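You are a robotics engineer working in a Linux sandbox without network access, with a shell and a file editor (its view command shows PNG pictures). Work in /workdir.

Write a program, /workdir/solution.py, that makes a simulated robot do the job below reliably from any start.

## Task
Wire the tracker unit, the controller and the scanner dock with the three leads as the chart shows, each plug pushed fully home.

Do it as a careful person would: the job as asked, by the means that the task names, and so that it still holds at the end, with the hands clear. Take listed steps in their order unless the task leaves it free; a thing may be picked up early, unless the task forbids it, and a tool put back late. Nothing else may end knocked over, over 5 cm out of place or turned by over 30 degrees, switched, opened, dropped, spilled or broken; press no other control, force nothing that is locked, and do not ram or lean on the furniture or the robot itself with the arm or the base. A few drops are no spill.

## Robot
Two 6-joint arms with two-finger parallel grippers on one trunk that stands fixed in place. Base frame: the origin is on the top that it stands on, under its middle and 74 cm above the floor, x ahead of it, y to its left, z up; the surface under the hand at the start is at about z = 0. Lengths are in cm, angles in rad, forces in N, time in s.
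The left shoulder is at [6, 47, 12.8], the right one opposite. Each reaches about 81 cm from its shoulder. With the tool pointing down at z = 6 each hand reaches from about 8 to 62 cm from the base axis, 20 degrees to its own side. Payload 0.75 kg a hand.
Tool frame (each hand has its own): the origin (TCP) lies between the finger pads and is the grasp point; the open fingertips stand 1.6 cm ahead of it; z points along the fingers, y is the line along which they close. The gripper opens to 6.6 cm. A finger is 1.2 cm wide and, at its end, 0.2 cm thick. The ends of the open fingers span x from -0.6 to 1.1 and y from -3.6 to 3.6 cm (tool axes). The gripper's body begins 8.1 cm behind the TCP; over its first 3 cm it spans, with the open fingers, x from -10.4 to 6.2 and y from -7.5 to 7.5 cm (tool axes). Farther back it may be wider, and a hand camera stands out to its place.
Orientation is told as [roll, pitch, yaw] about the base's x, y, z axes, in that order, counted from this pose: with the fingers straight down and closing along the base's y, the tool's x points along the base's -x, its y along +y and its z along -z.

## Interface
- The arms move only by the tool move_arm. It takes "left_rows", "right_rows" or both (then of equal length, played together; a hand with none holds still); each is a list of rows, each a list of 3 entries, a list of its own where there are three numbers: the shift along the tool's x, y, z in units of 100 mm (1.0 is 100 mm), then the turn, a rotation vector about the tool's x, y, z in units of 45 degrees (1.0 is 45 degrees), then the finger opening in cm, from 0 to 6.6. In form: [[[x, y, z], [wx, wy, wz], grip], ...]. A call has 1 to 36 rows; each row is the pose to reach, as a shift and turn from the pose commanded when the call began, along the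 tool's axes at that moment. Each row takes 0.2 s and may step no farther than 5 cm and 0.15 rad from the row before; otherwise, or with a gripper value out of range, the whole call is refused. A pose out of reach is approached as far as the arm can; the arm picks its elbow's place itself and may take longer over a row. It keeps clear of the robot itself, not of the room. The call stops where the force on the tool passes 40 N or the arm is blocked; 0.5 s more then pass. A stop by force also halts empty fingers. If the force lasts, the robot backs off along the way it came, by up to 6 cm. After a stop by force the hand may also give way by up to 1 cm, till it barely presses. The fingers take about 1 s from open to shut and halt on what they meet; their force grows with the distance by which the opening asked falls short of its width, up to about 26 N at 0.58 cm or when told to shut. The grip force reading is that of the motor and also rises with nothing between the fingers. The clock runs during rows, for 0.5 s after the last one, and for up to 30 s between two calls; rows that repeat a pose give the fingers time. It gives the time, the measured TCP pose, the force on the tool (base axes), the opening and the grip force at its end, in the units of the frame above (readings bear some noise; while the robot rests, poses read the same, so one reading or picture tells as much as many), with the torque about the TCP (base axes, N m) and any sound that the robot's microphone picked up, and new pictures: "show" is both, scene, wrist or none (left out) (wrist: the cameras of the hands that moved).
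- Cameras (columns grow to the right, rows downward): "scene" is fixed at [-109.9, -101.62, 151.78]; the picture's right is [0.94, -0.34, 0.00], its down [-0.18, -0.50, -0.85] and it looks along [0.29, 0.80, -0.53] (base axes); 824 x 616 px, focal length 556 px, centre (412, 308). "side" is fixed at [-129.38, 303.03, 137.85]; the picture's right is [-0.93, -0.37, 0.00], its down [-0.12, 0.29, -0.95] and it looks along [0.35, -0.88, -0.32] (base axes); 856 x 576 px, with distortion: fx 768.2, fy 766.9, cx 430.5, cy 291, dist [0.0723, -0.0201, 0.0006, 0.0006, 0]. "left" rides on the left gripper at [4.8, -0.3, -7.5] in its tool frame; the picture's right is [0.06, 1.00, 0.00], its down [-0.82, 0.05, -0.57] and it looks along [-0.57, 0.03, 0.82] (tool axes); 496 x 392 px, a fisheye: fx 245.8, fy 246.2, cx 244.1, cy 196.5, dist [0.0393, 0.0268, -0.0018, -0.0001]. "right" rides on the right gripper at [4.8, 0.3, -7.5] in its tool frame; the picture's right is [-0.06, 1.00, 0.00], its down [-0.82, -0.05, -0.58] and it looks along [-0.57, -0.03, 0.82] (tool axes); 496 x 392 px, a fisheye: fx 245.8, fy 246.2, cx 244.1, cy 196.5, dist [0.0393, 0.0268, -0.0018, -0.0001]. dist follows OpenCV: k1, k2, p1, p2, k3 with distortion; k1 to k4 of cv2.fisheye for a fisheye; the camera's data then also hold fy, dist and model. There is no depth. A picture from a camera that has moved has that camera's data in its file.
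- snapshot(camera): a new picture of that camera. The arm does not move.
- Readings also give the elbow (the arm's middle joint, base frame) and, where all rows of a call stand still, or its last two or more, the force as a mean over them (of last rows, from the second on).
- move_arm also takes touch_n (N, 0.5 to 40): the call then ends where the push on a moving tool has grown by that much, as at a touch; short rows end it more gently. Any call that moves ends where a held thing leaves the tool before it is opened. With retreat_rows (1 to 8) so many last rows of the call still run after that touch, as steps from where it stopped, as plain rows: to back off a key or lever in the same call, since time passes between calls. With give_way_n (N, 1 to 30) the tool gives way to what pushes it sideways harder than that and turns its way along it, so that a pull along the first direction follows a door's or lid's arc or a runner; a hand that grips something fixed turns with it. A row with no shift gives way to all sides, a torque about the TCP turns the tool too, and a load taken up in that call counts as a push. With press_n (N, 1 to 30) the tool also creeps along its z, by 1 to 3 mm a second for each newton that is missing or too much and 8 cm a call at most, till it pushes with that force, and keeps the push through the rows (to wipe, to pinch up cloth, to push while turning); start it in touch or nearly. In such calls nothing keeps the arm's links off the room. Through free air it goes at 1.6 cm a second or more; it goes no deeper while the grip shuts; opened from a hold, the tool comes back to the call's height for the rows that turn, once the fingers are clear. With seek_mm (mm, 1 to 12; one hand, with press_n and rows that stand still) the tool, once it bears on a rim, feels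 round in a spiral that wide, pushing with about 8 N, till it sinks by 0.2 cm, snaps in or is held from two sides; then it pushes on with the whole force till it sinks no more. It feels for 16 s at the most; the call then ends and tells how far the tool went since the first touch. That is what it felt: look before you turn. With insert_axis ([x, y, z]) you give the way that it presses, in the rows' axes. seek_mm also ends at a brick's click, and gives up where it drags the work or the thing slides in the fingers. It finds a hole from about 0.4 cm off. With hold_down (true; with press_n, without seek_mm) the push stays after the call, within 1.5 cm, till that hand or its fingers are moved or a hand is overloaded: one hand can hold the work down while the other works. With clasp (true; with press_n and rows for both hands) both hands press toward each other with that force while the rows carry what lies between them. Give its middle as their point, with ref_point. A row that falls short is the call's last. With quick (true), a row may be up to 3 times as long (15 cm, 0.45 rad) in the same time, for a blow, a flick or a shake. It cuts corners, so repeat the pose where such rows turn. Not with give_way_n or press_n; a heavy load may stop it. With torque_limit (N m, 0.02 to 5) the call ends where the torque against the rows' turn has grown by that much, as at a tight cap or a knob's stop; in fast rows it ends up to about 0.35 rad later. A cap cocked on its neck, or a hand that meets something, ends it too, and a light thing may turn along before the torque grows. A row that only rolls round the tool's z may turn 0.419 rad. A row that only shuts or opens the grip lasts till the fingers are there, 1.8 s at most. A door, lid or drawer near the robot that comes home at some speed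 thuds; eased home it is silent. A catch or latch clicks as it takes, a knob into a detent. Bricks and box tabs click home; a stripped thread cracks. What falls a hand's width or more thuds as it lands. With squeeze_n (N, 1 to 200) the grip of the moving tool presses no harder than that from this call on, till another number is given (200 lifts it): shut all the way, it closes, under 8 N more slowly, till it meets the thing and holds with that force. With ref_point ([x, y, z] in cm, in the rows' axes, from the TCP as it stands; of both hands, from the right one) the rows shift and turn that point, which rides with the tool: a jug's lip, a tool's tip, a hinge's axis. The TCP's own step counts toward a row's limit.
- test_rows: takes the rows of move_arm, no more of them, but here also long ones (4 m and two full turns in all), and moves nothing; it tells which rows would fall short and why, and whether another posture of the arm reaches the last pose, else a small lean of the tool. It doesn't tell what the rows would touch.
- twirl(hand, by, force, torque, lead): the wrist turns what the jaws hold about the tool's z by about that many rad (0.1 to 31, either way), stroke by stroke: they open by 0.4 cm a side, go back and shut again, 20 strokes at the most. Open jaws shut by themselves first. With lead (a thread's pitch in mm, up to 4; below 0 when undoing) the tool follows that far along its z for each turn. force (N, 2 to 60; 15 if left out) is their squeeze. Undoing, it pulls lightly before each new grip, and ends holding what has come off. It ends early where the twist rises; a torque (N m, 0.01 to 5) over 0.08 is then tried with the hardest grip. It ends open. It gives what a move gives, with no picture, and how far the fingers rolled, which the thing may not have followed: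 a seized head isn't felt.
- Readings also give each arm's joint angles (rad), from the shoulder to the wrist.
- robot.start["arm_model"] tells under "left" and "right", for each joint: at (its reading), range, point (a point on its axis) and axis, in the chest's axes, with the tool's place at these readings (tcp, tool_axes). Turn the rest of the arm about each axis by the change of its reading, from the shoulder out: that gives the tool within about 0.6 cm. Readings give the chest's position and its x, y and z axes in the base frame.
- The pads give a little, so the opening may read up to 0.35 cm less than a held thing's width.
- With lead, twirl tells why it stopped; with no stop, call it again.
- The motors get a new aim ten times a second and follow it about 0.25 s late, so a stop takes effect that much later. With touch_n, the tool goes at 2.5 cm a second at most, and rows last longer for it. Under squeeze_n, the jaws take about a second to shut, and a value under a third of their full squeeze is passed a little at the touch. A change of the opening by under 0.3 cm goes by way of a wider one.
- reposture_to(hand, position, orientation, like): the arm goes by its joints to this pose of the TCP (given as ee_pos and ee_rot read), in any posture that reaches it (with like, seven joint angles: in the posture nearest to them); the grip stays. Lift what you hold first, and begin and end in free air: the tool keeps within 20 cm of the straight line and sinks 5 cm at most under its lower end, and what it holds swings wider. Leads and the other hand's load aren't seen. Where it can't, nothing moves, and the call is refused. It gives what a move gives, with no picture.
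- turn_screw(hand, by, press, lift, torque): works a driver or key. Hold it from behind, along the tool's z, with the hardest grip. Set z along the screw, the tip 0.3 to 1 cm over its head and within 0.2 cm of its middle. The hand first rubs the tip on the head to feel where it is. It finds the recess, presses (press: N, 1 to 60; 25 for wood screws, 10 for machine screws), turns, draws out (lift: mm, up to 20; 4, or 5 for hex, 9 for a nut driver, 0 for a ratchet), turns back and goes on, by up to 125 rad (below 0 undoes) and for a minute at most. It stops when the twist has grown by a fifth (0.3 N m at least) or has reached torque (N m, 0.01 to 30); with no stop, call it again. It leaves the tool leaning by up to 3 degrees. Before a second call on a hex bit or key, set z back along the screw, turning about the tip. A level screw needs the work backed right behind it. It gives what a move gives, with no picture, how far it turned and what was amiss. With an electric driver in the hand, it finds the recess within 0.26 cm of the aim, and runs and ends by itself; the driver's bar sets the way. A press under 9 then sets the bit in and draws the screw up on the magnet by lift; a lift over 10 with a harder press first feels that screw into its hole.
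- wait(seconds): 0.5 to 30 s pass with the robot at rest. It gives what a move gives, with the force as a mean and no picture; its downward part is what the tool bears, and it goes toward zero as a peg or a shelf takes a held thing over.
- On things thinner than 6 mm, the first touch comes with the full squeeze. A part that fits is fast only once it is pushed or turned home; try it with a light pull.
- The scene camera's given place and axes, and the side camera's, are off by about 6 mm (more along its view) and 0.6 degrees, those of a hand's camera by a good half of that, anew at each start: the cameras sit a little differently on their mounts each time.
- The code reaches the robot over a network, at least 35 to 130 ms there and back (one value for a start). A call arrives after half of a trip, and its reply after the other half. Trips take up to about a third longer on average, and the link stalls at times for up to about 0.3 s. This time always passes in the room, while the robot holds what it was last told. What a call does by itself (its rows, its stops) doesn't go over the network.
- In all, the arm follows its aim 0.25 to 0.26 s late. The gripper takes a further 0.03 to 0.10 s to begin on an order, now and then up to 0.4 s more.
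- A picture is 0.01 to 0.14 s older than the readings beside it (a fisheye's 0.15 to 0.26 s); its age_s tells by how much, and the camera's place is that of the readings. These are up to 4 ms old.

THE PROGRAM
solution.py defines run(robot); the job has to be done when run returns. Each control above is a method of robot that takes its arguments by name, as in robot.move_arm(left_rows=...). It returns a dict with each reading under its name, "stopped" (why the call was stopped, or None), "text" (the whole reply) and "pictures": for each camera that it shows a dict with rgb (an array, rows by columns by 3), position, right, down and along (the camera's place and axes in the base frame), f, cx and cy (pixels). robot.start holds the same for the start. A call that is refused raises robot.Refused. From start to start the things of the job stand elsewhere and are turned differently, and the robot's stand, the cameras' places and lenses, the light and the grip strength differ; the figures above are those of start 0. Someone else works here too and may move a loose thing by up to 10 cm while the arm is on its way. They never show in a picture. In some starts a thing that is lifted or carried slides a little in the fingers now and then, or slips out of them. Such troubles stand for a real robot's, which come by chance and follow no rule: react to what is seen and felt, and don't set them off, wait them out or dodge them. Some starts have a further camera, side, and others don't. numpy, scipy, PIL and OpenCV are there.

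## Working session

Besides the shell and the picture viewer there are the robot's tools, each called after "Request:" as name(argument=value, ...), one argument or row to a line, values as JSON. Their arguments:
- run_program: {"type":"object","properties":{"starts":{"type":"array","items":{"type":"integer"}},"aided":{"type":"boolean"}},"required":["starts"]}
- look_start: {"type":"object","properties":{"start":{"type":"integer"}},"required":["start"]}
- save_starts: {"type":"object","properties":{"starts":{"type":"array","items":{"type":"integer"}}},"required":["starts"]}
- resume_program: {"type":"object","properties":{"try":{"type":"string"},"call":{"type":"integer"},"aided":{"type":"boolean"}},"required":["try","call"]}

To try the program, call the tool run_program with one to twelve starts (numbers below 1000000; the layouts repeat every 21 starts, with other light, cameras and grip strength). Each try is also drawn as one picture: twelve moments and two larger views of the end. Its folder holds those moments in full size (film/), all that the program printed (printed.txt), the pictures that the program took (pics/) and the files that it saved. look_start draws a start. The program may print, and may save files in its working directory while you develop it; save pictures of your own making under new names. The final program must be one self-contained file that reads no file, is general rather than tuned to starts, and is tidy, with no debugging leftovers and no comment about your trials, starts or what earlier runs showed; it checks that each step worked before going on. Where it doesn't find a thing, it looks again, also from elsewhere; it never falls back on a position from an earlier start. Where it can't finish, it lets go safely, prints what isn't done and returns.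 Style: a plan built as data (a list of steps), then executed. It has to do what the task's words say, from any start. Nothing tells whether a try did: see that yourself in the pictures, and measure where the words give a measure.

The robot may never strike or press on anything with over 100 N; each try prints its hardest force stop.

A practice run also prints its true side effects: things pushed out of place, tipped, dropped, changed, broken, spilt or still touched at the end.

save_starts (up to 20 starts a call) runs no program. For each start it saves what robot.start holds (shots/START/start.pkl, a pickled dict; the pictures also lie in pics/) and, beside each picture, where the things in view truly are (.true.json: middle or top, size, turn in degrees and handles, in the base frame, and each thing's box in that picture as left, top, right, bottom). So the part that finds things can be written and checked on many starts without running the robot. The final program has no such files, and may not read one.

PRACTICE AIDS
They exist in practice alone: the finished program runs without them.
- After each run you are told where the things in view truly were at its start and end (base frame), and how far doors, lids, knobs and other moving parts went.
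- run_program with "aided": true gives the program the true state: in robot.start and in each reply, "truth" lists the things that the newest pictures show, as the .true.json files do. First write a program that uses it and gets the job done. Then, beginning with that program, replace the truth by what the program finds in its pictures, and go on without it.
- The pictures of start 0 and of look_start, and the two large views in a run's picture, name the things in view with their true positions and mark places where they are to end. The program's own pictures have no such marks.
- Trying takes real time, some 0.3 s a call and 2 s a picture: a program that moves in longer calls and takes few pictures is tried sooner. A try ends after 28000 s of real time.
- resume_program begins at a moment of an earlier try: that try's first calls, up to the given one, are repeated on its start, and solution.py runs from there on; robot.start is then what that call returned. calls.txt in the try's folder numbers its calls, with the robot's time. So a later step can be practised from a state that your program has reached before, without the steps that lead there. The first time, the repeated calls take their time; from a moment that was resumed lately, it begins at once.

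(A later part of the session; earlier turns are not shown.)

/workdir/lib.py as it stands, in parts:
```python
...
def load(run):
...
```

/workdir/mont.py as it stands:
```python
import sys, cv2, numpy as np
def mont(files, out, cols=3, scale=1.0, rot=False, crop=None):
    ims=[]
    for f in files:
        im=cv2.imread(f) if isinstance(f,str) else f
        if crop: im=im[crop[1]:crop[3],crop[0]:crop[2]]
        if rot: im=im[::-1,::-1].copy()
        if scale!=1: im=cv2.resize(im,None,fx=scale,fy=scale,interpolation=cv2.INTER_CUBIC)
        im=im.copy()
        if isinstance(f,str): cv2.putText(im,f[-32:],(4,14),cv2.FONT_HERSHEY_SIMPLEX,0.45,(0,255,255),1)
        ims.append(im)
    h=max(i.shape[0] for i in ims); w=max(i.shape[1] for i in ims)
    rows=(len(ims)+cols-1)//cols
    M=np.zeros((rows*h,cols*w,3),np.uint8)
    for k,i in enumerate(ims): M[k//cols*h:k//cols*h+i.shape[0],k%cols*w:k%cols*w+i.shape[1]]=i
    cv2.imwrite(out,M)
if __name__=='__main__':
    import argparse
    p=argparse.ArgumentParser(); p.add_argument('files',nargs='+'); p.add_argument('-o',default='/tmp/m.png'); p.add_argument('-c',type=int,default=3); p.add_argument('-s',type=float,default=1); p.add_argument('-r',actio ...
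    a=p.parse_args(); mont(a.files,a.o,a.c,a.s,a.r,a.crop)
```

View /workdir/start0/pics/000_scene.png

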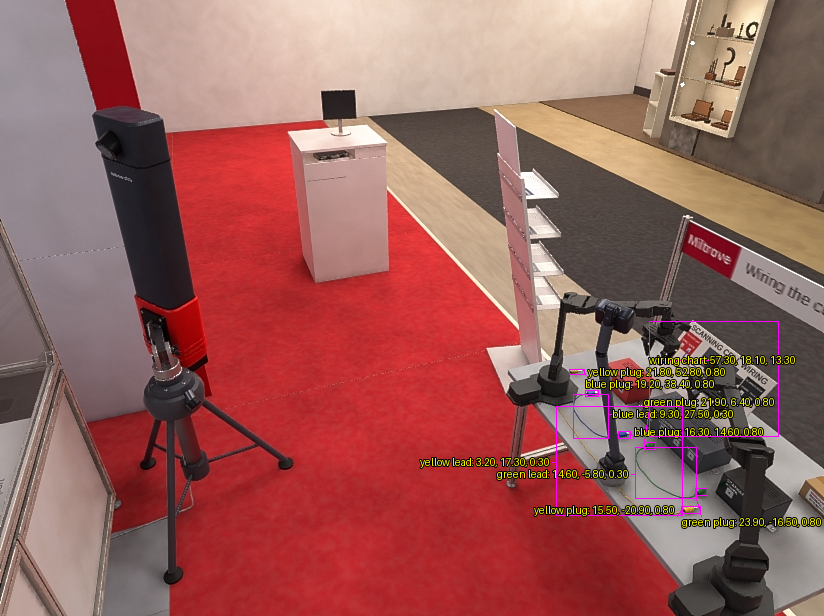

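```bash
cd /workdir; ls shots/0 shots/0/pics; cat shots/0/pics/*right*.true.json | head -c 3000; echo; ls runs/012_start5 runs/012_start5/*; cat runs/012_start5/printed.txt | cut -c1-220 | head -150
```

```text
shots/0:
pics
start.pkl

shots/0/pics:
000_left.json
000_left.png
000_left.true.json
000_right.json
000_right.png
000_right.true.json
000_scene.json
000_scene.png
000_scene.true.json
000_side.json
000_side.png
000_side.true.json
{"time_s": 0.0, "things": [{"name": "blue lead", "centre": [9.3, 27.5, 0.3], "corners": [[10.9, 37.4, 0.2], [8.3, 17.4, 0.2], [13.8, 14.9, 0.8], [16.7, 38.7, 0.8]], "top_z": 0.8, "box": [357, -91, 520, 39]}, {"name": "blue plug", "centre": [19.2, 38.4, 0.8], "size": [1.8, 1.6, 5.5], "yaw": -97.0, "tilt": 90, "foot_top_z": [0.0, 1.6], "box": [481, 20, 518, 73]}, {"name": "blue plug", "centre": [16.3, 14.6, 0.8], "size": [1.8, 1.6, 5.5], "yaw": -97.0, "tilt": 90, "foot_top_z": [0.0, 1.6], "box": [360, -30, 401, 24]}, {"name": "green lead", "centre": [14.6, -5.8, 0.3], "corners": [[19.5, 6.2, 0.8], [13.6, 3.4, 0.2], [16.1, -15.6, 0.2], [21.5, -16.7, 0.8]], "top_z": 0.8, "box": [117, -45, 323, 50]}, {"name": "green plug", "centre": [21.9, 6.4, 0.8], "size": [1.6, 1.6, 5.2], "yaw": -85.0, "tilt": 90, "foot_top_z": [0.0, 1.6], "box": [309, 14, 328, 58]}, {"name": "green plug", "centre": [23.9, -16.5, 0.8], "size": [1.6, 1.6, 5.2], "yaw": -85.0, "tilt": 90, "foot_top_z": [0.0, 1.6], "box": [119, 46, 146, 90]}, {"name": "yellow lead", "centre": [3.2, 17.3, 0.3], "corners": [[6.6, 50.2, 0.2], [1.8, -17.1, 0.2], [12.1, -20.6, 0.8], [18.5, 53.1, 0.8]], "top_z": 0.8, "box": [65, -93, 119, -12]}, {"name": "yellow plug", "centre": [21.8, 52.8, 0.8], "size": [1.6, 1.6, 7.2], "yaw": -95.0, "tilt": 90, "foot_top_z": [0.0, 1.6], "box": [531, 83, 539, 97]},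 {"name": "yellow plug", "centre": [15.5, -20.9, 0.8], "size": [1.6, 1.6, 7.2], "yaw": -95.0, "tilt": 90, "foot_top_z": [0.0, 1.6], "box": [67, -25, 111, 45]}, {"name": "wiring chart", "centre": [57.3, 18.1, 13.3], "size": [42.0, 19.3, 26.5], "yaw": -93.0, "tilt": 0, "foot_top_z": [0.0, 26.5], "box": [252, 218, 500, 413]}]}
runs/012_start5/calls.txt
runs/012_start5/film.png
runs/012_start5/printed.txt
runs/012_start5/solution.py

runs/012_start5:
calls.txt
film.png
printed.txt
solution.py
[  4.95  -0.31  -7.34 -35.28   0.    86.27]
[  4.78   0.08  -7.03 -34.99  -0.17  93.73]
===== ('left', 'blue', (23, 35), 'DATA')
plug [ 24.64  35.19   0.7   -0.26  -0.9  -17.39] 1.0 rel [-0.06 -0.06 -3.65 -1.74 -1.84  1.58]
plug [ 24.63  35.18   0.73   0.13  -0.56 -16.85] 1.0 rel [-0.02  0.04 -1.95 -0.25 -1.35  0.32]
plug [ 24.68  35.17   0.71  -0.02  -0.98 -17.04] 1.0 rel [ 0.04  0.08 -0.02  0.44 -0.83 -0.25]
lifted 27 64 1.00 inhand [ 0.03  0.01 -0.01  0.12 -1.31  0.1 ] tip [ -2.19   1.82  -0.15   0.31  -1.06 -17.04] F [-0.1  1.4 -3.1] 1.7
aim 31 59 1.00 inhand [ 0.02  0.01 -0.   -0.19 -0.97  0.06] tip [-1.4  -0.07 -0.14 -0.64  0.06  0.59] F [-0.3 -1.7  2.1] 1.7
aim 35 50 1.00 inhand [ 0.01  0.01 -0.   -0.22 -0.69  0.12] tip [-0.32  0.06  0.22 -0.37 -0.09 -0.07] F [ 1.2 -2.7 -0.5] 1.7
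    mean [-1.67, 0.3, -0.43] [0.05, 0.02, 0.06] lead [-0.78 -6.62  0.52  0.43  3.2  -3.67]
go d=-0.40 F=0 0.00 0.00 37 47 1.00 inhand [ 0.02  0.01 -0.01  0.   -1.09  0.19] tip [-0.44 -0.02 -0.12  0.46 -0.09  0.1 ] F [-0.1 -1.6 -1.6] 1.7
    mean [1.46, -1.61, -0.75] [0.04, 0.07, -0.02] lead [ 0.3  -0.57  4.45  4.4  -4.99 -4.97]
go d=-0.40 F=0 0.00 0.00 39 47 1.00 inhand [ 0.01  0.01 -0.   -0.22 -0.79  0.17] tip [-0.27  0.    0.1  -0.22  0.12  0.16] F [ 2.3 -1.5 -1.7] 1.7
    mean [-0.13, 0.37, -0.94] [-0.03, -0.04, 0.04] lead [ 4.72  4.47 -3.68 -4.85 -0.07  9.07]
go d=-0.40 F=0 0.00 0.00 41 46 1.00 inhand [ 0.02  0.01 -0.01 -0.21 -0.96  0.08] tip [-0.43  0.08 -0.02 -0.13 -0.16 -0.12] F [ 0.9 -0.7 -0.9] 1.7
    mean [0.83, 0.06, -0.14] [0.09, 0.04, 0.0] lead [-2.5  -3.3  -2.32  4.7   5.65 -7.78]
go d=-0.40 F=0 0.15 0.00 43 46 1.00 inhand [ 0.02  0.01 -0.01 -0.13 -1.16  0.05] tip [-0.39  0.13 -0.09  0.12 -0.32  0.05] F [-0.3 -1.  -0.1] 1.7
    mean [-2.97, 0.8, -0.95] [0.02, 0.06, 0.0] lead [-7.92  1.22 -4.48 -8.88 -8.25  4.89]
   try d=0.40 F=1 0.15 0.00 45 45 1.00 inhand [ 0.02  0.01 -0.   -0.16 -1.15  0.02] tip [ 0.05  0.2  -0.11  0.21  0.69 -0.3 ] F [-2.7 -0.3 -0.7] 1.7
    mean [1.2, -0.48, -1.03] [0.06, 0.05, -0.03] lead [ 1.68 -0.85  3.34 -4.42 -5.74  6.34]
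go d=-0.40 F=0 0.15 0.00 47 51 1.00 inhand [ 0.02  0.01 -0.01 -0.2  -0.9   0.02] tip [-0.38  0.16  0.01  0.02  0.35 -0.04] F [ 1.5 -1.  -1.4] 1.7
    mean [0.37, -0.31, -0.17] [0.0, 0.03, -0.01] lead [-0.46 -1.85  5.67 -3.62 -4.24  4.61]
go d=-0.40 F=0 0.00 0.15 49 49 1.00 inhand [ 0.01 -0.   -0.   -0.21 -0.9  -0.17] tip [-0.36 -0.13  0.23 -0.05  0.13 -0.32] F [-0.9 -0.5 -0.2] 1.7
    mean [-0.77, -0.18, -1.47] [0.03, 0.01, -0.01] lead [-5.51 -4.47 -4.91  0.11  3.14 -2.71]
   try d=0.40 F=1 0.00 0.15 51 46 1.00 inhand [ 0.    0.    0.03 -0.27 -1.65 -0.02] tip [ 0.27  0.04  0.01  0.06 -0.61 -0.06] F [-0.5 -0.8 -1.6] 1.7
    mean [-0.93, 0.57, -0.5] [0.01, -0.01, 0.0] lead [-9.    2.34 -1.95  2.38 -3.15 -9.53]
go d=-0.40 F=0 0.00 0.15 53 48 1.00 inhand [ 0.01  0.01  0.02 -0.13 -1.77  0.04] tip [-0.53 -0.08  0.14  0.25 -0.23  0.08] F [-0.5  0.9 -0.2] 1.7
    mean [0.13, -0.8, -0.54] [0.0, -0.03, 0.03] lead [-2.6   2.5  -0.43  0.63 -2.89 -2.76]
go d=-0.40 F=0 0.00 -0.25 55 44 1.00 inhand [ 0.02  0.01  0.02 -0.13 -1.86  0.07] tip [-0.48  0.01 -0.21  0.11 -0.06  0.05] F [ 0.1 -1.1 -1.6] 1.7
    mean [-4.46, 0.81, -1.32] [0.0, 0.03, 0.03] lead [-2.57 -0.6  -9.58 -5.31 -5.05  0.41]
   try d=0.40 F=1 0.00 -0.25 57 40 1.00 inhand [ 0.01  0.01  0.02 -0.22 -1.95 -0.  ] tip [ 0.03  0.27 -0.53  0.24  0.48 -0.11] F [-5.3 -0.3 -1.3] 1.7
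    mean [-0.76, -0.85, -0.66] [-0.04, -0.05, 0.06] lead [-0.99  0.69 -1.76 -2.31  0.77  3.64]
go d=-0.40 F=0 0.00 -0.25 59 43 1.00 inhand [ 0.02  0.01  0.02 -0.15 -1.93  0.02] tip [-0.43 -0.02 -0.31  0.08  0.25 -0.11] F [-0.4  0.1 -1.9] 1.7
    mean [-0.76, 0.65, -1.33] [-0.02, -0.02, -0.01] lead [ 1.13  3.09 -1.64  1.37 -3.67 -0.58]
go d=-0.40 F=0 -0.30 0.00 61 48 1.00 inhand [ 0.   -0.01  0.05 -0.42 -3.85 -0.4 ] tip [-0.46 -0.2   0.1  -0.16 -2.   -0.33] F [-1.3  0.6 -0.9] 1.7
    mean [-3.49, -0.31, -1.41] [-0.04, 0.03, 0.03] lead [ -5.74  -4.9   -3.88 -12.09  -3.7    8.92]
   try d=0.40 F=1 -0.30 0.00 63 44 1.00 inhand [-0.   -0.01  0.05 -0.6  -3.7  -0.37] tip [ 0.04 -0.27 -0.26 -0.08  0.93 -0.42] F [-5.1 -0.9 -1.2] 1.7
    mean [1.52, -1.37, -1.4] [0.03, 0.04, 0.08] lead [ 0.38 -4.64 -2.68 -3.52  8.26 -0.34]
go d=-0.40 F=0 -0.30 0.00 65 46 1.00 inhand [ 0.   -0.01  0.05 -0.69 -3.71 -0.35] tip [-0.4  -0.38 -0.18 -0.09  0.03  0.24] F [ 0.7 -1.8 -1.5] 1.7
    mean [-1.18, 1.07, -0.6] [-0.04, -0.06, 0.01] lead [ 0.41 -0.12 -4.3  -1.24  7.65  5.34]
go d=-0.40 F=0 0.00 0.00 67 44 1.00 inhand [ 0.    0.01  0.05 -0.49 -3.67 -0.05] tip [-0.43 -0.   -0.1   0.2   0.13  0.04] F [-0.9  1.3 -0.9] 1.7
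    mean [-2.38, 0.51, -2.56] [-0.06, 0.06, -0.06] lead [-2.61 -5.31  1.55 -4.47 -4.38 -0.56]
go d=0.40 F=1 0.00 0.00 69 43 1.00 inhand [-0.01  0.    0.11 -0.74 -5.92 -0.14] tip [ 0.3  -0.01  0.05 -0.18 -2.1  -0.05] F [-1.9  0.9 -3.5] 1.7
    mean [-2.81, -0.48, -2.99] [-0.02, 0.08, 0.01] lead [-9.61 -3.67 -1.16 -5.13 -5.64 -3.7 ]
go d=0.50 F=3 0.00 0.00 71 42 1.00 inhand [-0.02  0.    0.15 -0.61 -7.2  -0.15] tip [ 0.45 -0.01  0.04  0.3  -1.15  0.02] F [-2.3 -1.  -3.3] 1.7
    mean [-5.91, 1.16, -0.55] [-0.02, -0.02, -0.01] lead [-10.65  -3.71  -4.47 -12.94  -6.39   1.29]
go d=0.65 F=6 0.00 0.00 73 47 1.00 inhand [-0.03 -0.    0.16 -0.91 -7.21 -0.24] tip [ 0.69 -0.12  0.05  0.3  -0.08  0.52] F [-6.5  2.2 -1.7] 1.7
    mean [-8.3, 0.63, 2.05] [0.05, 0.07, -0.01] lead [-16.08  -3.5   -4.21 -15.   -12.89   0.52]
go d=0.89 F=6 0.00 0.00 75 49 1.00 inhand [-0.04 -0.    0.17 -0.73 -7.54 -0.2 ] tip [ 0.76 -0.14  0.04  0.69  0.13  0.38] F [-7.3  1.   1.9] 1.7
    mean [-10.51, -0.19, 0.86] [0.06, 0.17, 0.0] lead [-21.27  -4.84  -6.2  -21.73 -16.81   5.03]
go d=0.96 F=9 0.00 0.00 77 52 1.00 inhand [-0.04 -0.    0.19 -0.75 -8.06 -0.2 ] tip [ 0.94 -0.02 -0.02 -0.25  0.27 -0.28] F [-10.4  -0.6   1.8] 1.7
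   SOUND heard: snap
    mean [-12.07, 0.74, -3.29] [-0.16, -0.08, -0.06] lead [-25.79  -8.45 -10.47 -21.06 -16.43  -0.28]
go d=1.14 F=12 0.00 0.00 79 49 1.00 inhand [-0.05 -0.    0.19 -0.78 -7.76 -0.17] tip [ 1.25  0.04 -0.07 -0.05  0.83  0.01] F [-12.    2.2  -4.1] 1.7
    mean [-20.44, 3.49, -0.28] [-0.66, -0.38, -0.25] lead [-35.31 -10.94 -18.48 -36.38 -26.27   8.28]
go d=1.25 F=18 0.00 0.00 81 49 1.00 inhand [-0.05 -0.    0.19 -0.79 -7.87 -0.2 ] tip [ 1.26  0.04 -0.05 -0.03  0.65 -0.16] F [-21.6   4.2  -0.8] 1.7
    mean [-1.62, 2.86, -0.09] [-0.09, -0.08, -0.06] lead [ 0.03 -4.67  4.02  0.88 -7.12 -1.88]
go d=1.25 F=0 0.00 0.00 83 49 1.00 inhand [-0.05 -0.    0.19 -1.   -8.22 -0.23] tip [ 1.27  0.06 -0.05 -0.2   0.11  0.01] F [-1.5  3.2 -0.2] 1.7
    mean [2.23, 1.71, -1.78] [0.05, -0.12, -0.05] lead [ 5.08 -2.74  6.94  8.33 -3.04 -2.79]
go d=1.25 F=-3 0.00 0.00 85 50 1.00 inhand [-0.05 -0.    0.19 -0.87 -8.19 -0.25] tip [ 1.26  0.05 -0.05  0.41  0.3   0.01] F [ 2.3  2.2 -1. ] 1.7
    mean [-5.53, 2.04, -1.54] [-0.28, -0.13, -0.2] lead [ -9.47  -5.33  -3.34  -9.18 -10.64   3.13]
go d=1.25 F=5 0.00 0.00 87 51 1.00 inhand [-0.05 -0.    0.19 -0.78 -7.86 -0.2 ] tip [ 1.26  0.06 -0.07  0.37  0.76 -0.03] F [-4.9  2.7 -2.4] 1.7
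    mean [0.2, 1.84, 0.21] [0.04, 0.06, 0.14] lead [ 1.13 -6.32  4.65 -0.18 -7.18 -5.6 ]
go d=1.25 F=0 0.00 0.00 89 49 1.00 inhand [-0.05  0.    0.19 -0.9  -8.06 -0.16] tip [ 1.26  0.06 -0.07  0.2   0.13  0.42] F [ 0.5  1.  -0.8] 1.7
open 91 52 1.00 inhand [-0.04  0.04  0.17 -1.09 -8.26 -0.04] tip [ 1.23  0.02 -0.03  0.02 -0.24  0.59] F [ 1.4 -0.2 -1.1] 3.51
===== ('right', 'yellow', (21, -21), 'TRIGGER')
plug [ 21.7  -20.93   0.92   0.14  -0.16   1.39] 1.0 rel [ 0.05  0.62 -3.96  0.22  0.87  1.82]
plug [ 21.81 -20.91   0.85   0.12  -0.52   1.15] 1.0 rel [-0.06  0.12 -1.94  0.88 -0.28  0.18]
plug [ 21.82 -20.93   0.78  -0.14  -0.61   1.13] 0.9850746268656716 rel [-0.08  0.07 -0.06 -0.6  -0.46  0.56]
lifted 109 50 1.00 inhand [ 0.01  0.01 -0.15  0.25 -3.11  0.32] tip [-4.15  8.87 -0.2  -0.22 -2.79  0.7 ] F [ 0.2 -0.4 -2.6] 1.43
aim 111 36 1.00 inhand [ 0.01  0.   -0.14 -1.52 -3.51  0.2 ] tip [-1.48  0.21  0.08 -0.49 -0.28 -0.18] F [ 0.9  4.5 -0.3] 1.43
aim 115 30 1.00 inhand [ 0.02  0.01 -0.15 -1.14 -3.65  0.33] tip [-0.42 -0.   -0.12  0.02 -0.03 -0.11] F [-2.7 -2.3 -0.4] 1.42
    mean [0.25, -0.57, -0.68] [0.03, -0.04, 0.02] lead [ 0.75  5.32  0.61 -1.32 -5.14 -2.04]
go d=-0.40 F=0 0.00 0.00 117 30 0.99 inhand [ 0.01  0.01 -0.15 -0.79 -3.39  0.28] tip [-0.42 -0.08  0.09  0.39  0.45 -0.48] F [ 0.3 -0.1 -1.3] 1.42
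    mean [0.25, -0.18, 0.02] [0.04, 0.0, 0.02] lead [ 1.85 -1.59 -2.96 -2.77  6.17  3.5 ]
go d=-0.40 F=0 0.00 0.00 119 33 1.00 inhand [ 0.01  0.01 -0.15 -0.47 -3.6   0.21] tip [-0.35  0.02 -0.13  0.56  0.07  0.21] F [-0.1  0.  -0.2] 1.42
    mean [-0.25, -1.3, -0.66] [-0.01, 0.06, 0.02] lead [ 0.95 -2.37  3.89  3.71 -5.65 -4.07]
go d=-0.40 F=0 0.00 0.00 121 29 1.00 inhand [ 0.02  0.   -0.15 -0.15 -3.7   0.15] tip [-0.39 -0.11  0.05  0.14 -0.05 -0.21] F [ 0.  -1.  -0.6] 1.42
    mean [-0.84, 0.84, -0.27] [-0.06, 0.0, -0.06] lead [-8.42  1.5   0.21 -4.71  3.01  2.48]
go d=-0.40 F=0 0.15 0.00 123 32 1.00 inhand [ 0.01 -0.   -0.14 -0.59 -3.51  0.03] tip [-0.43  0.43 -0.04 -0.25  0.74  0.27] F [-0.6  0.9 -1. ] 1.42
    mean [-0.63, 0.15, -0.62] [0.01, -0.04, 0.02] lead [-2.1   2.36 -3.71  2.9  -1.17 -8.99]
   try d=0.40 F=1 0.15 0.00 125 22 1.00 inhand [-0.04  0.   -0.04 -0.76 -4.86  0.01] tip [ 0.35  0.03  0.24 -0.34 -1.79 -0.57] F [-0.1 -1.  -1.5] 1.44
    mean [-1.35, -0.98, -0.27] [0.02, -0.05, 0.01] lead [ 2.56 -0.03 -1.02  4.03 -1.13 -2.31]
go d=-0.40 F=0 0.15 0.00 127 29 1.00 inhand [-0.03  0.   -0.04 -0.75 -5.22  0.01] tip [-0.34  0.01  0.01 -0.37 -0.53 -0.32] F [-1.6 -0.9 -0.5] 1.44
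    mean [0.21, -0.74, -0.39] [0.02, -0.02, 0.04] lead [ 7.79 -0.67 -1.44  3.32  5.    2.26]
go d=-0.40 F=0 0.00 0.15 129 28 1.00 inhand [-0.03  0.01  0.03 -1.12 -8.3   0.15] tip [-0.26 -0.07  0.4  -0.16 -3.31 -0.04] F [ 0.2 -0.1 -0.1] 1.43
    mean [-0.81, -0.53, -1.43] [-0.07, 0.1, -0.04] lead [-2.5  -4.68  0.67 -6.73 -6.51  3.9 ]
   try d=0.40 F=1 0.00 0.15 131 22 0.97 inhand [ -0.07   0.02   0.12  -0.93 -10.29   0.41] tip [ 0.28  0.05  0.29 -0.39 -1.68  0.16] F [-0.9 -0.6 -1. ] 1.43
    mean [1.2, 1.27, -1.23] [0.0, 0.04, 0.02] lead [-7.39 -1.7  -1.16 -2.99 -5.05 -7.  ]
go d=-0.40 F=0 0.00 0.15 133 37 0.97 inhand [ -0.07   0.01   0.12  -1.22 -10.07   0.33] tip [-0.63  0.03 -0.01 -0.33  0.72  0.01] F [ 1.1  0.6 -1.6] 1.43
    mean [-0.02, -0.09, -1.68] [-0.01, 0.01, -0.02] lead [-1.41 -2.32 -3.5  -4.25 -4.44 -0.79]
go d=-0.40 F=0 0.00 -0.25 135 31 0.99 inhand [ -0.07   0.01   0.12  -1.41 -10.17   0.27] tip [-0.55 -0.13 -0.47 -0.89  0.68 -0.38] F [ 0.1 -0.1 -1.5] 1.43
    mean [-5.89, -1.69, -1.2] [0.02, 0.04, -0.06] lead [-11.72   3.9   -7.86  -9.31  -5.23  -3.9 ]
   try d=0.40 F=1 0.00 -0.25 137 34 0.99 inhand [ -0.07   0.01   0.13  -0.38 -10.17   0.3 ] tip [-0.06  0.05 -0.39  1.67  0.8   0.43] F [-6.4 -2.9 -2.1] 1.43
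    mean [1.11, -0.04, 0.17] [-0.04, 0.06, -0.03] lead [-0.03  1.45  1.43  5.6   1.05 -2.22]
go d=-0.40 F=0 0.00 -0.25 139 28 0.97 inhand [ -0.07   0.01   0.16  -1.14 -12.68   0.2 ] tip [-0.32 -0.02  0.05 -0.59 -2.93 -0.21] F [1.2 0.4 0.2] 1.43
    mean [0.12, -1.04, -0.73] [0.04, -0.05, 0.04] lead [ 3.53  3.92  1.7  -0.98 -0.78  4.84]
go d=-0.40 F=0 -0.30 0.00 141 27 1.00 inhand [ -0.07   0.01   0.16  -2.07 -12.67   0.15] tip [-0.33 -0.25  0.22 -0.67 -0.45  0.14] F [-0.1 -0.1 -0.4] 1.43
    mean [-4.8, -1.24, -2.66] [0.03, 0.03, 0.0] lead [-13.54  -6.18  -4.76  -7.12  -9.89  -5.12]
   try d=0.40 F=1 -0.30 0.00 143 28 0.97 inhand [ -0.06   0.01   0.16  -2.17 -12.83   0.14] tip [-0.03 -0.25 -0.35 -0.82  0.87  0.14] F [-5.6 -1.5 -2.1] 1.43
    mean [1.24, 0.81, -0.87] [-0.07, 0.03, 0.02] lead [-2.93 -5.45  2.64  1.76  1.65 -2.29]
go d=-0.40 F=0 -0.30 0.00 145 28 1.00 inhand [ -0.06   0.01   0.16  -1.81 -12.97   0.1 ] tip [-0.35 -0.19 -0.07  0.04  0.11 -0.21] F [ 1.9  0.  -1.5] 1.43
    mean [0.68, 0.93, -0.23] [-0.04, 0.06, -0.05] lead [-6.14 -1.37  3.49  4.37 -1.45 -8.01]
go d=-0.40 F=0 0.00 0.00 147 33 1.00 inhand [ -0.06   0.01   0.16  -1.65 -12.9    0.07] tip [-0.37  0.12  0.05  0.05  0.01  0.03] F [0.1 0.1 0.2] 1.43
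    mean [-5.05, -0.79, 0.94] [-0.12, 0.11, -0.04] lead [ -5.66   1.98  -8.6  -12.02  -3.81   7.52]
go d=0.40 F=1 0.00 0.00 149 27 0.97 inhand [ -0.06   0.01   0.16  -1.38 -12.57   0.08] tip [-0.14 -0.01 -0.11  0.29  0.58  0.19] F [-5.6 -0.2  1. ] 1.43
    mean [-3.59, 0.26, -1.28] [-0.02, 0.05, -0.03] lead [ -6.11  -1.79  -6.88 -11.36  -4.34   6.21]
go d=0.06 F=3 0.00 0.00 151 28 1.00 inhand [ -0.07   0.01   0.16  -0.14 -12.56   0.12] tip [-0.04 -0.09 -0.21  0.92  0.73 -0.14] F [-5.1 -0.1 -2.6] 1.43
    mean [-6.82, -1.16, -3.03] [0.04, 0.13, 0.0] lead [-10.65  -6.81 -14.28 -17.92  -4.9    5.98]
go d=0.16 F=6 0.00 0.00 153 27 0.97 inhand [ -0.07   0.01   0.16  -1.09 -12.6    0.11] tip [ 0.04 -0.23 -0.42 -0.81  1.13  0.22] F [-6.5 -1.3 -3.2] 1.43
    mean [-10.72, -2.41, -1.91] [0.06, 0.2, 0.02] lead [-20.    -5.27 -14.43 -22.   -13.99   0.53]
go d=0.24 F=9 0.00 0.00 155 27 1.00 inhand [-0.07 -0.    0.08 -1.3  -9.95 -0.29] tip [ 0.07 -0.22 -0.48 -0.5   3.48 -0.51] F [-10.7  -2.3  -2.4] 1.43
    mean [-13.69, -1.49, -0.38] [0.08, 0.23, -0.11] lead [-26.1   -2.59 -15.41 -32.91 -18.56   1.53]
go d=0.27 F=12 0.00 0.00 157 31 1.00 inhand [-0.11 -0.01 -0.04 -1.84 -6.61 -0.43] tip [-0.01 -0.21 -0.4  -0.64  3.85 -0.61] F [-12.9  -1.2  -0.9] 1.43
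    mean [-18.46, -0.79, 2.19] [-0.15, 0.18, -0.12] lead [-33.57  -8.95 -15.45 -41.44 -23.15   7.74]
go d=0.19 F=15 0.00 0.00 159 32 0.99 inhand [-0.13 -0.01 -0.11 -1.46 -4.21 -0.47] tip [ 0.02 -0.21 -0.44 -0.07  3.35 -0.3 ] F [-18.1  -0.1   1.7] 1.43
    mean [-20.02, 0.06, 1.86] [-0.16, 0.49, -0.12] lead [-38.78  -7.88 -18.1  -49.24 -21.95   1.32]
go d=0.22 F=18 0.00 0.00 161 32 1.00 inhand [-0.23  0.   -0.2  -0.97 -0.91 -0.08] tip [ 0.02 -0.18 -0.45  0.44  4.4  -0.59] F [-20.3   0.9   1. ] 1.43
    mean [-22.25, 0.08, 1.61] [-0.01, 0.48, -0.1] lead [-49.98  -5.73 -20.15 -51.95 -18.11  -6.42]
go d=0.22 F=21 0.00 0.00 163 36 1.00 inhand [-0.43 -0.01 -0.32 -0.32  4.73 -0.64] tip [-0.11 -0.18 -0.46  0.83  5.54 -1.32] F [-21.3   0.1   1.8] 1.43
    mean [-22.95, 0.06, 1.57] [-0.08, 0.51, -0.1] lead [-51.53  -3.98 -18.78 -51.17 -10.89  -0.57]
go d=0.09 F=24 0.00 0.00 165 46 1.00 inhand [-1.01  0.   -0.43 -0.01 13.03 -0.48] tip [-0.16 -0.18 -0.52  0.8   7.87 -0.53] F [-24.    1.    1.1] 1.43
    mean [-21.53, -0.34, 3.08] [-0.15, 0.49, -0.23] lead [-43.36  -7.9  -11.85 -37.55   0.2  -19.12]
go d=-0.16 F=18 0.00 0.00 167 50 0.98 inhand [-1.22 -0.01 -0.52 -1.49 20.68 -1.  ] tip [-0.14 -0.17 -0.57 -0.47  7.57 -1.16] F [-21.9  -0.7   2.7] 1.43
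    mean [0.96, -0.08, -0.22] [0.03, -0.01, 0.08] lead [  1.06  -2.39   1.96  11.33  -0.84 -13.3 ]
go d=-0.16 F=0 0.00 0.00 169 52 0.94 inhand [-1.27 -0.   -0.49 -2.35 20.38 -0.62] tip [ 0.07  0.    0.09 -0.61 -0.46  0.12] F [ 1.  -0.2 -1. ] 1.43
    mean [-0.23, 1.5, -1.0] [-0.03, 0.03, -0.1] lead [-0.36  0.54 -0.54  7.79 -1.17 -9.66]
go d=-0.16 F=-3 0.00 0.00 171 53 0.97 inhand [-1.28 -0.01 -0.48 -3.86 20.45 -0.62] tip [-0.37  0.06 -0.05 -1.39 -0.47 -0.02] F [-0.7  1.7 -0.9] 1.43
    mean [-1.48, -0.2, -1.65] [0.12, 0.01, 0.02] lead [-8.94  1.54 -3.75  5.15  0.3  -8.95]
go d=-0.16 F=5 0.00 0.00 173 58 0.95 inhand [-1.26 -0.   -0.51 -4.95 20.59 -0.4 ] tip [ 0.13 -0.02  0.15 -0.98 -0.23  0.15] F [-1.9 -0.9 -2.8] 1.43
    mean [-0.21, 0.24, -1.06] [-0.05, 0.01, -0.11] lead [-1.54 -0.3  -2.03  6.86  4.31 -9.16]
go d=-0.16 F=0 0.00 0.00 175 56 0.98 inhand [-1.27 -0.01 -0.5  -6.07 20.65 -0.49] tip [-0.18  0.04 -0.   -0.91  0.07 -0.15] F [-1.1  1.6 -1.8] 1.43
open 177 58 0.00 inhand [-1.27 -0.01 -0.5  -6.07 20.65 -0.49] tip [-0.21  0.02  0.02 -1.   -0.27  0.12] F [-0.1 -0.4 -0.9] 3.55
===== ('right', 'green', (18, -3), 'SENSOR')
plug [ 20.18  -3.2    0.88   0.23   0.04 -19.17] 1.0 rel [ 0.    0.59 -4.11  0.99  0.28  0.79]
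plug [ 20.15  -3.19   0.81   0.1   -0.32 -19.29] 1.0 rel [-0.05 -0.04 -1.91 -0.18  0.22 -0.16]
plug [ 20.15  -3.19   0.75   0.69  -0.03 -19.4 ] 0.9848484848484849 rel [-0.04 -0.   -0.01  1.01  0.47  0.32]
lifted 195 60 0.97 inhand [ 0.05  0.02 -0.03  0.57 -1.2   0.73] tip [ -7.54   1.52  -0.42   0.39  -1.47 -19.18] F [-0.9 -0.7 -3. ] 1.46
aim 199 128 1.00 inhand [ 0.06  0.03 -0.03  0.62 -1.93  0.87] tip [-1.62  0.05  0.21  0.23  0.17  0.  ] F [-1.9 -4.5 -0.9] 1.46
aim 201 115 1.00 inhand [ 0.06  0.03 -0.02  0.61 -1.77  0.81] tip [-0.44 -0.11  0.05 -0.08 -0.05 -0.14] F [-1.8 -3.8 -0.4] 1.46
    mean [-0.9, -2.45, -0.75] [0.04, -0.03, -0.02] lead [-0.28  1.19 -1.44  1.35 -0.79 -0.17]
go d=-0.40 F=0 0.00 0.00 203 114 1.00 inhand [ 0.07  0.03 -0.02  0.47 -2.05  0.78] tip [-0.39 -0.04  0.02 -0.22 -0.29  0.01] F [-0.7 -1.7 -1.3] 1.46
    mean [0.34, 0.31, -0.3] [0.03, -0.03, 0.01] lead [-0.32 -1.44  0.48  3.1   0.96  2.94]
go d=-0.40 F=0 0.00 0.00 205 111 0.98 inhand [ 0.07  0.02 -0.02  0.21 -2.3   0.65] tip [-0.34  0.06 -0.03 -0.25 -0.32  0.08] F [ 0.1 -0.3 -0.2] 1.46
    mean [-0.47, -1.13, -1.15] [0.05, -0.02, 0.01] lead [ 0.52  0.1  -1.05 -4.84 -5.84  2.19]
go d=-0.40 F=0 0.00 0.00 207 116 1.00 inhand [ 0.06  0.02 -0.02 -0.32 -1.8   0.6 ] tip [-0.5  -0.15 -0.07 -0.93  0.83 -0.15] F [-0.9 -1.7 -1. ] 1.46
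    mean [0.47, 0.5, -0.95] [0.01, -0.06, 0.04] lead [ 1.57 -1.54  1.    2.49 11.54  0.58]
go d=-0.40 F=0 0.15 0.00 209 110 1.00 inhand [ 0.06  0.02 -0.02 -0.64 -2.05  0.52] tip [-0.2   0.37 -0.01  0.27 -0.52  0.07] F [ 0.6  0.9 -0.6] 1.46
    mean [-1.27, 0.19, -1.49] [0.03, 0.02, -0.03] lead [-8.95  3.63 -3.49 -7.03 -6.58 -1.94]
   try d=0.40 F=1 0.15 0.00 211 99 1.00 inhand [ 0.04  0.01  0.07 -0.96 -4.58  0.38] tip [ 0.11  0.01  0.16 -0.49 -2.17 -0.28] F [-1.4  0.3 -2.5] 1.46
```

```bash
cd /workdir; cat > plugs.py <<'E'
import json,glob,numpy as np
def truth(s):
    th={}
    for f in glob.glob(f'/workdir/shots/{s}/pics/*.true.json'):
        for t in json.load(open(f))['things']:
            th[(t['name'],tuple(t.get('centre',t.get('top',[0]))))]=t
    return list(th.values())
if __name__=='__main__':
  for s in range(20):
    th=truth(s)
    print(s,' | '.join('%s %5.1f %5.1f %4.0f'%(t['name'][0],*t['centre'][:2],t['yaw']+90) for t in sorted(th,key=lambda t:(t['name'],t['centre'][1])) if 'plug' in t['name']), set(t['name'] for t in th if 'plug' not in t['name'] and 'lead' not in t['name']))
E
python3 plugs.py; sed -n 1,12p runs/012_start5/calls.txt | cut -c1-200; tail -3 runs/012_start5/calls.txt | cut -c1-200
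```

```text
0 b  16.3  14.6   -7 | b  19.2  38.4   -7 | g  23.9 -16.5    5 | g  21.9   6.4    5 | y  15.5 -20.9   -5 | y  21.8  52.8   -5 {'wiring chart'}
1 b  12.1   6.6  -22 | b  21.1  28.8  -22 | g  16.7 -14.9   -8 | g  20.0   7.9   -8 | y  14.6 -34.5   -4 | y  19.5  39.4   -4 {'wiring chart'}
2 b  18.4  -1.5   14 | b  12.7  21.8   14 | g  20.6 -35.7   17 | g  13.8 -13.7   17 | y  19.2 -41.6    1 | y  18.6  32.4    0 set()
3 b  20.8  12.6   17 | b  13.9  35.6   17 | g  13.4 -14.8   18 | g   6.7   7.1   19 | y  19.1 -32.7   -7 | y  22.4  41.2   -3 {'wiring chart'}
4 b  16.3   3.1   -5 | b  18.4  27.0   -5 | g  11.1 -14.4   15 | g   5.4   7.9   14 | y  20.6 -34.9   -2 | y  23.1  39.0   -2 {'wiring chart'}
5 b  16.3  12.3  -18 | b  23.5  35.2  -18 | g  10.5 -24.7  -21 | g  18.5  -3.1  -20 | y  20.9 -21.4    0 | y  21.0  52.7    0 {'wiring chart'}
6 b   6.8   7.6  -19 | b  14.7  30.4  -19 | g  13.5 -25.6  -10 | g  14.8  -2.5   -9 | y  22.9 -24.5   -4 | y  24.5  49.5   -1 {'wiring chart'}
7 b   6.8  -9.8  -34 | b  19.8  10.4  -36 | g  17.5 -26.1  -10 | g  21.4  -3.4  -10 | y  23.4 -44.1    1 | y  22.0  29.9    3 set()
8 b   9.1  12.0  -31 | b  21.6  32.5  -32 | g  12.7 -20.9  -21 | g  20.9   0.7  -21 | y  22.4 -34.0    2 | y  19.4  39.9    2 {'wiring chart'}
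9 b  16.6   6.1  -17 | b  23.7  29.0  -17 | g  15.4 -10.8   25 | g   5.6  10.0   25 | y  12.9 -33.0   -7 | y  21.9  40.5   -7 {'wiring chart'}
10 b  12.9   8.5    4 | b  10.8  31.8    2 | g  15.8 -23.1  -18 | g  22.8  -1.1  -18 | y  27.1 -44.3    6 | y  19.0  29.3    5 {'wiring chart'}
11 b  20.6  13.1   25 | b  10.7  35.0   25 | g  16.9 -20.4    3 | g  13.6   2.3    2 | y  31.4 -39.1    6 | y  22.8  34.4    5 {'wiring chart'}
12 b  11.0  10.0  -29 | b  22.6  31.0  -29 | g  15.8 -21.0   -6 | g  18.4   1.9   -6 | y  14.8 -37.3   -2 | y  17.3  36.7   -2 {'wiring chart'}
13 b  15.2  -1.4  -20 | b  23.3  21.2  -20 | g  11.7 -31.9  -26 | g  21.8 -11.2  -26 | y  20.7 -43.0    1 | y  18.8  31.0    1 set()
14 b  15.9   6.6  -10 | b  19.9  30.3  -10 | g  24.3 -21.5    2 | g  23.4   1.5    2 | y  15.3 -33.7   -4 | y  20.9  40.1   -4 {'wiring chart'}
15 b  21.9  12.0   17 | b  14.8  35.0   17 | g  20.3 -16.7   25 | g  10.6   4.1   24 | y  21.9 -22.6    1 | y  20.8  51.4    1 {'wiring chart'}
16 b  12.9  10.6  -26 | b  23.3  32.2  -26 | g  19.6 -17.3    0 | g  19.5   5.8    0 | y  20.7 -25.4   -3 | y  24.9  48.5   -3 {'wiring chart'}
17 b  18.2  -0.9  -12 | b  23.1  22.6  -12 | g  14.5 -31.8   -6 | g  16.9  -8.9   -6 | y  19.2 -37.5    4 | y  13.8  36.3    4 set()
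18 b  13.7  -4.4   17 | b   8.4  19.1   16 | g  19.3 -32.5   35 | g   7.3 -12.8   36 | y  22.8 -45.8    4 | y  14.7  27.8   13 set()
19 b  23.5  -1.3   14 | b  17.9  22.0   14 | g  18.5 -30.1   30 | g   6.9 -10.1   30 | y  22.1 -40.9   10 | y   9.7  32.0   10 set()
1 3.8 s move_arm
2 6.8 s move_arm
3 6.9 s snapshot
4 9.4 s move_arm
5 9.5 s snapshot
6 11.9 s move_arm
7 12.0 s snapshot
8 15.7 s move_arm
9 17.9 s move_arm
10 17.9 s snapshot
11 20.4 s move_arm
12 20.5 s snapshot
241 417.6 s snapshot
242 421.5 s move_arm
243 421.6 s snapshot
```

```bash
cd /workdir; python3 - <<'E'
import pickle
s=pickle.load(open('shots/0/start.pkl','rb'))
print(s.keys()); print(s['text'][:3000]); print(s['arm_model']['left'])
E
```

```text
dict_keys(['stopped', 'text', 'time_s', 'left_ee_pos', 'left_ee_rot', 'left_ft_force', 'left_moment', 'left_finger_gap', 'left_finger_force', 'left_joint angles', 'left_elbow', 'right_ee_pos', 'right_ee_rot', 'right_ft_force', 'right_moment', 'right_finger_gap', 'right_finger_force', 'right_joint angles', 'right_elbow', 'chest position', 'chest axes', 'pictures', 'arm_model'])
time_s: 0.0
left_ee_pos: [28.63, 20.93, 29.89]
left_ee_rot: [0.014, 0.012, -0.002]
left_ft_force: [-0.2, -0.4, -0.6]
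left_moment: [-0.01, -0.04, 0.03]
left_finger_gap: 6.59
left_finger_force: 0.1
left_joint angles: [0.855, -0.007, 0.0, 1.342, 0.0, 1.827, 0.853]
left_elbow: [9.78, 42.66, 42.74]
right_ee_pos: [28.43, -4.05, 25.09]
right_ee_rot: [-0.021, 0.012, 0.008]
right_ft_force: [-0.6, 0.1, -0.5]
right_moment: [0.03, -0.03, 0.0]
right_finger_gap: 6.6
right_finger_force: 0.0
right_joint angles: [1.089, 0.539, 0.0, 0.707, 0.002, 1.92, 1.079]
right_elbow: [15.47, -28.72, 35.19]
chest position: [0.01, 0.02, 12.82]
chest axes: [[1.0, 0.0, 0.0], [0.0, 1.0, 0.0], [0.0, 0.0, 1.0]]
{'at': [0.85591, -0.00733, 0.0, 1.34163, 0.00035, 1.82701, 0.85277], 'range': [[-3.05433, 3.05433], [-1.81514, 1.22173], [0.0, 0.0], [0.03491, 3.10669], [-3.05433, 3.05433], [-1.8326, 2.19911], [-3.05433, 3.05433]], 'point': [[6.0, 47.0, -4.8], [6.0, 47.0, 0.0], [6.0, 47.0, 0.0], [9.76, 42.67, 30.05], [22.51, 27.99, 34.73], [28.88, 20.64, 37.07], [28.74, 20.8, 26.6]], 'axis': [[0.0, 0.0, -1.0], [0.7551, 0.6556, 0.0], [0.0, 0.0, 0.0], [0.7551, 0.6556, 0.0], [-0.6373, 0.7341, -0.2342], [0.7552, 0.6555, -0.0003], [0.0132, -0.0147, 0.9998]], 'slides': [False, False, False, False, False, False, False], 'tcp': [28.62, 20.94, 17.1], 'tool_axes': [[-0.9999, 0.0024, 0.0124], [0.0026, 0.9999, 0.0147], [-0.0124, 0.0147, -0.9998]]}
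```

```bash
cd /workdir; python3 - <<'E'
from lib import *
st,log,views=load('010_start5')
ks=sorted(views)[:6]
for k in ks: cv2.imwrite(f'/tmp/v{k:02d}.png',views[k].rgb[...,::-1])
print(ks)
E
python3 mont.py -r -c 3 -o /tmp/a.png /tmp/v0[357].png /tmp/v1[024].png; python3 mont.py -r -c 2 -s 2 -o /tmp/b.png shots/0/pics/000_left.png shots/5/pics/000_left.png
```

```text
[3, 5, 7, 10, 12, 14]
```

View /tmp/a.png

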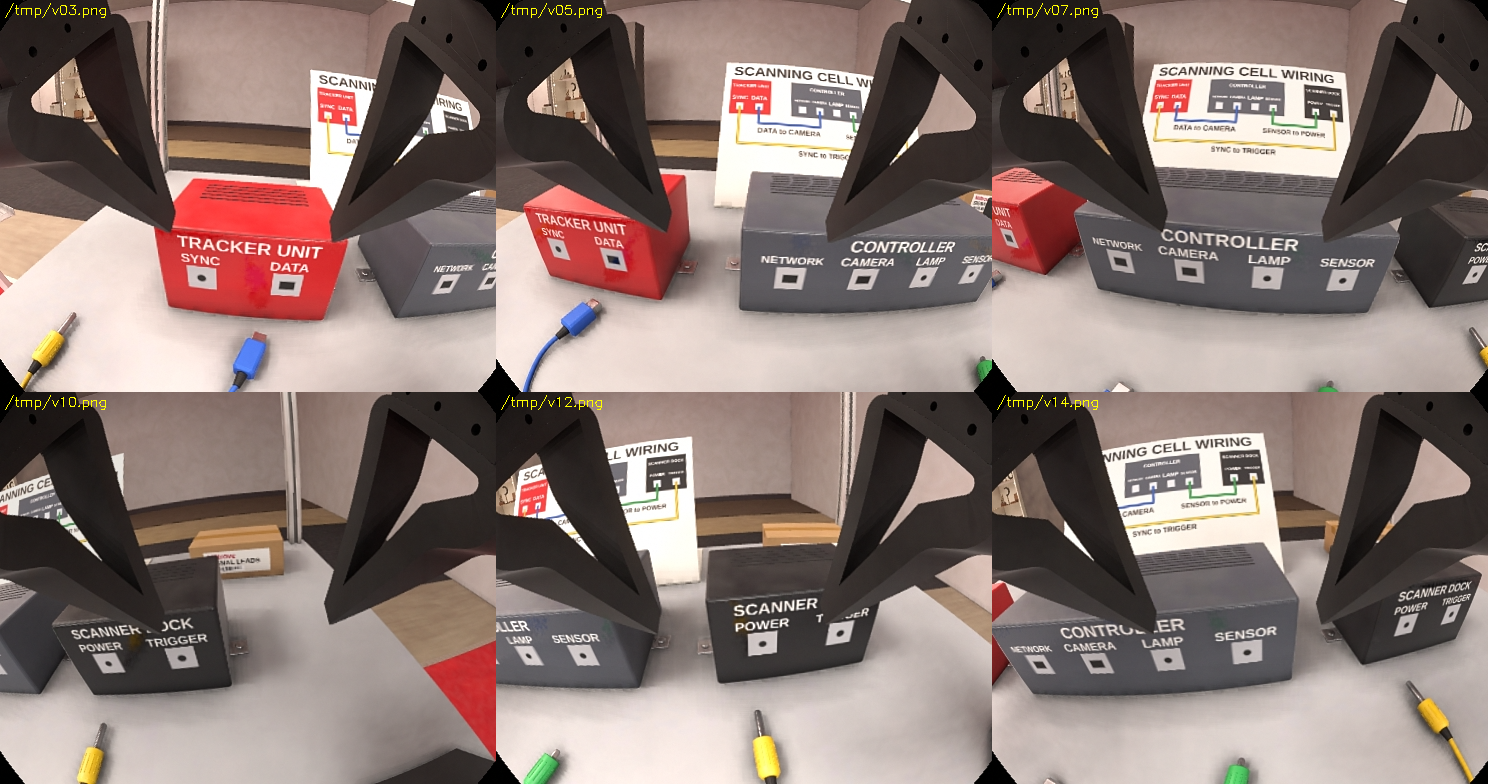

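View /tmp/b.png

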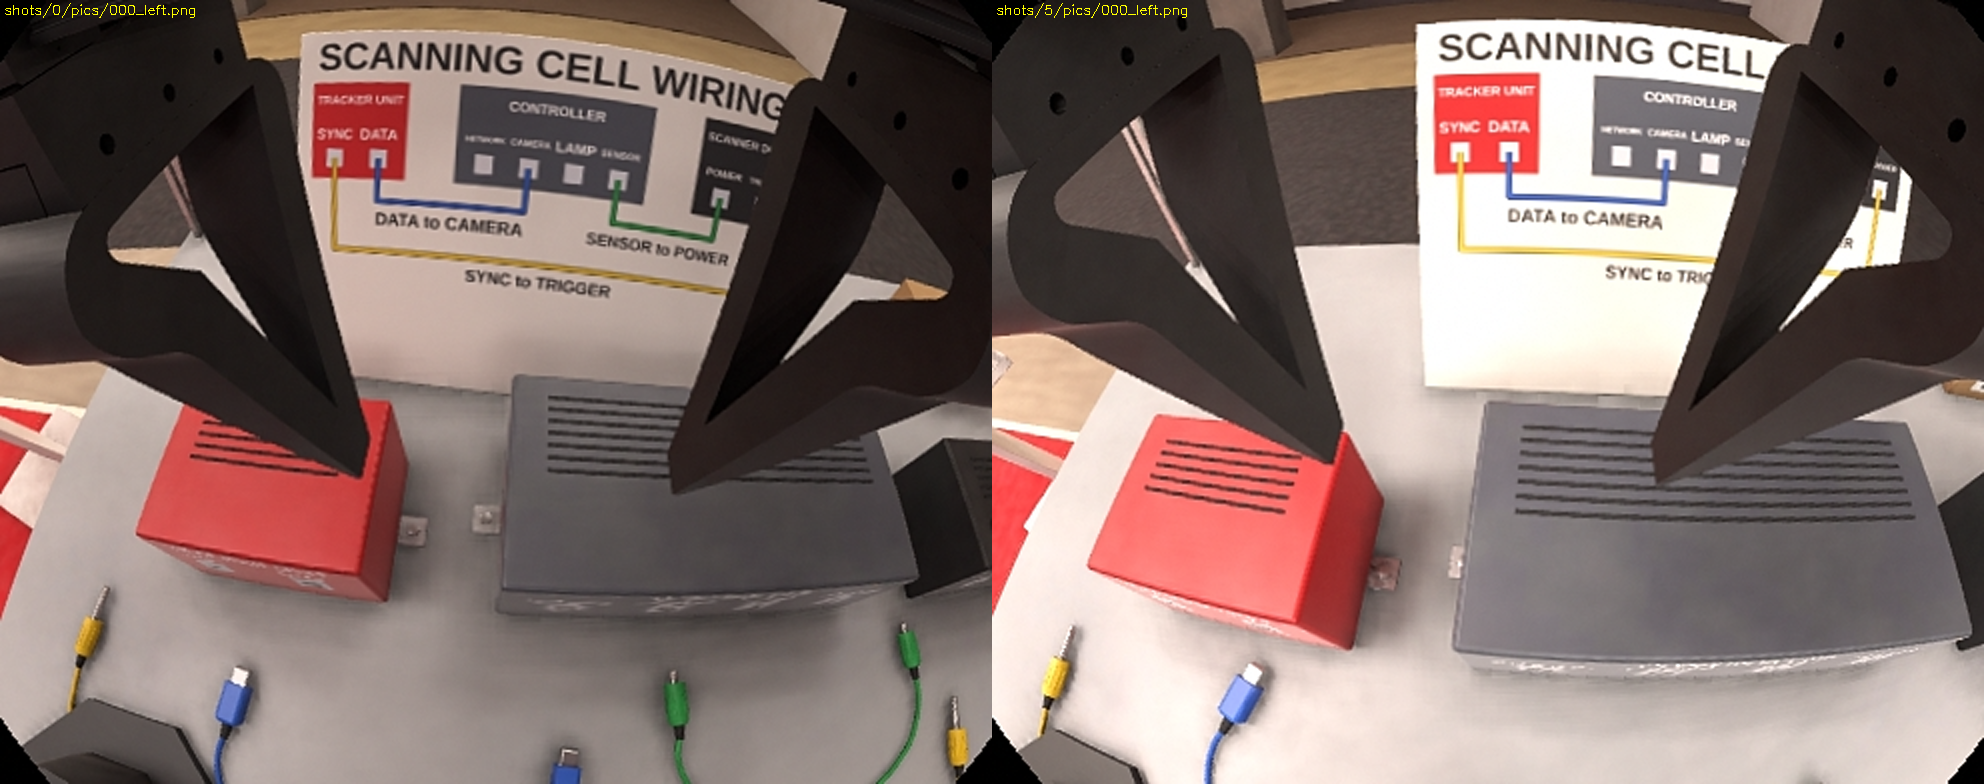

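```bash
cd /workdir; python3 - <<'E'
import pickle,glob,re,collections
seen=collections.OrderedDict()
for f in sorted(glob.glob('runs/*/log.pkl')):
    st,log=pickle.load(open(f,'rb'))
    for n,k,r in log:
        if isinstance(r,str): seen.setdefault('REF'+r[:30],(f,n,r)); continue
        lines=[l for l in r['text'].split('\n') if not re.match(r'(time_s|left_|right_|chest)',l)]
        key=n+re.sub(r'[-\d\.]+','#',' '.join(lines))[:110]
        seen.setdefault(key,(f,n,[x for x in k if 'rows' not in x],r['stopped'],[x for x in r if not re.match(r'(time_s|left_|right_|chest)',x)],' / '.join(lines)[:700]))
for v in seen.values(): print(v,'\n')
E
```

```text
Traceback (most recent call last):
  File "<stdin>", line 5, in <module>
ValueError: not enough values to unpack (expected 3, got 2)
```

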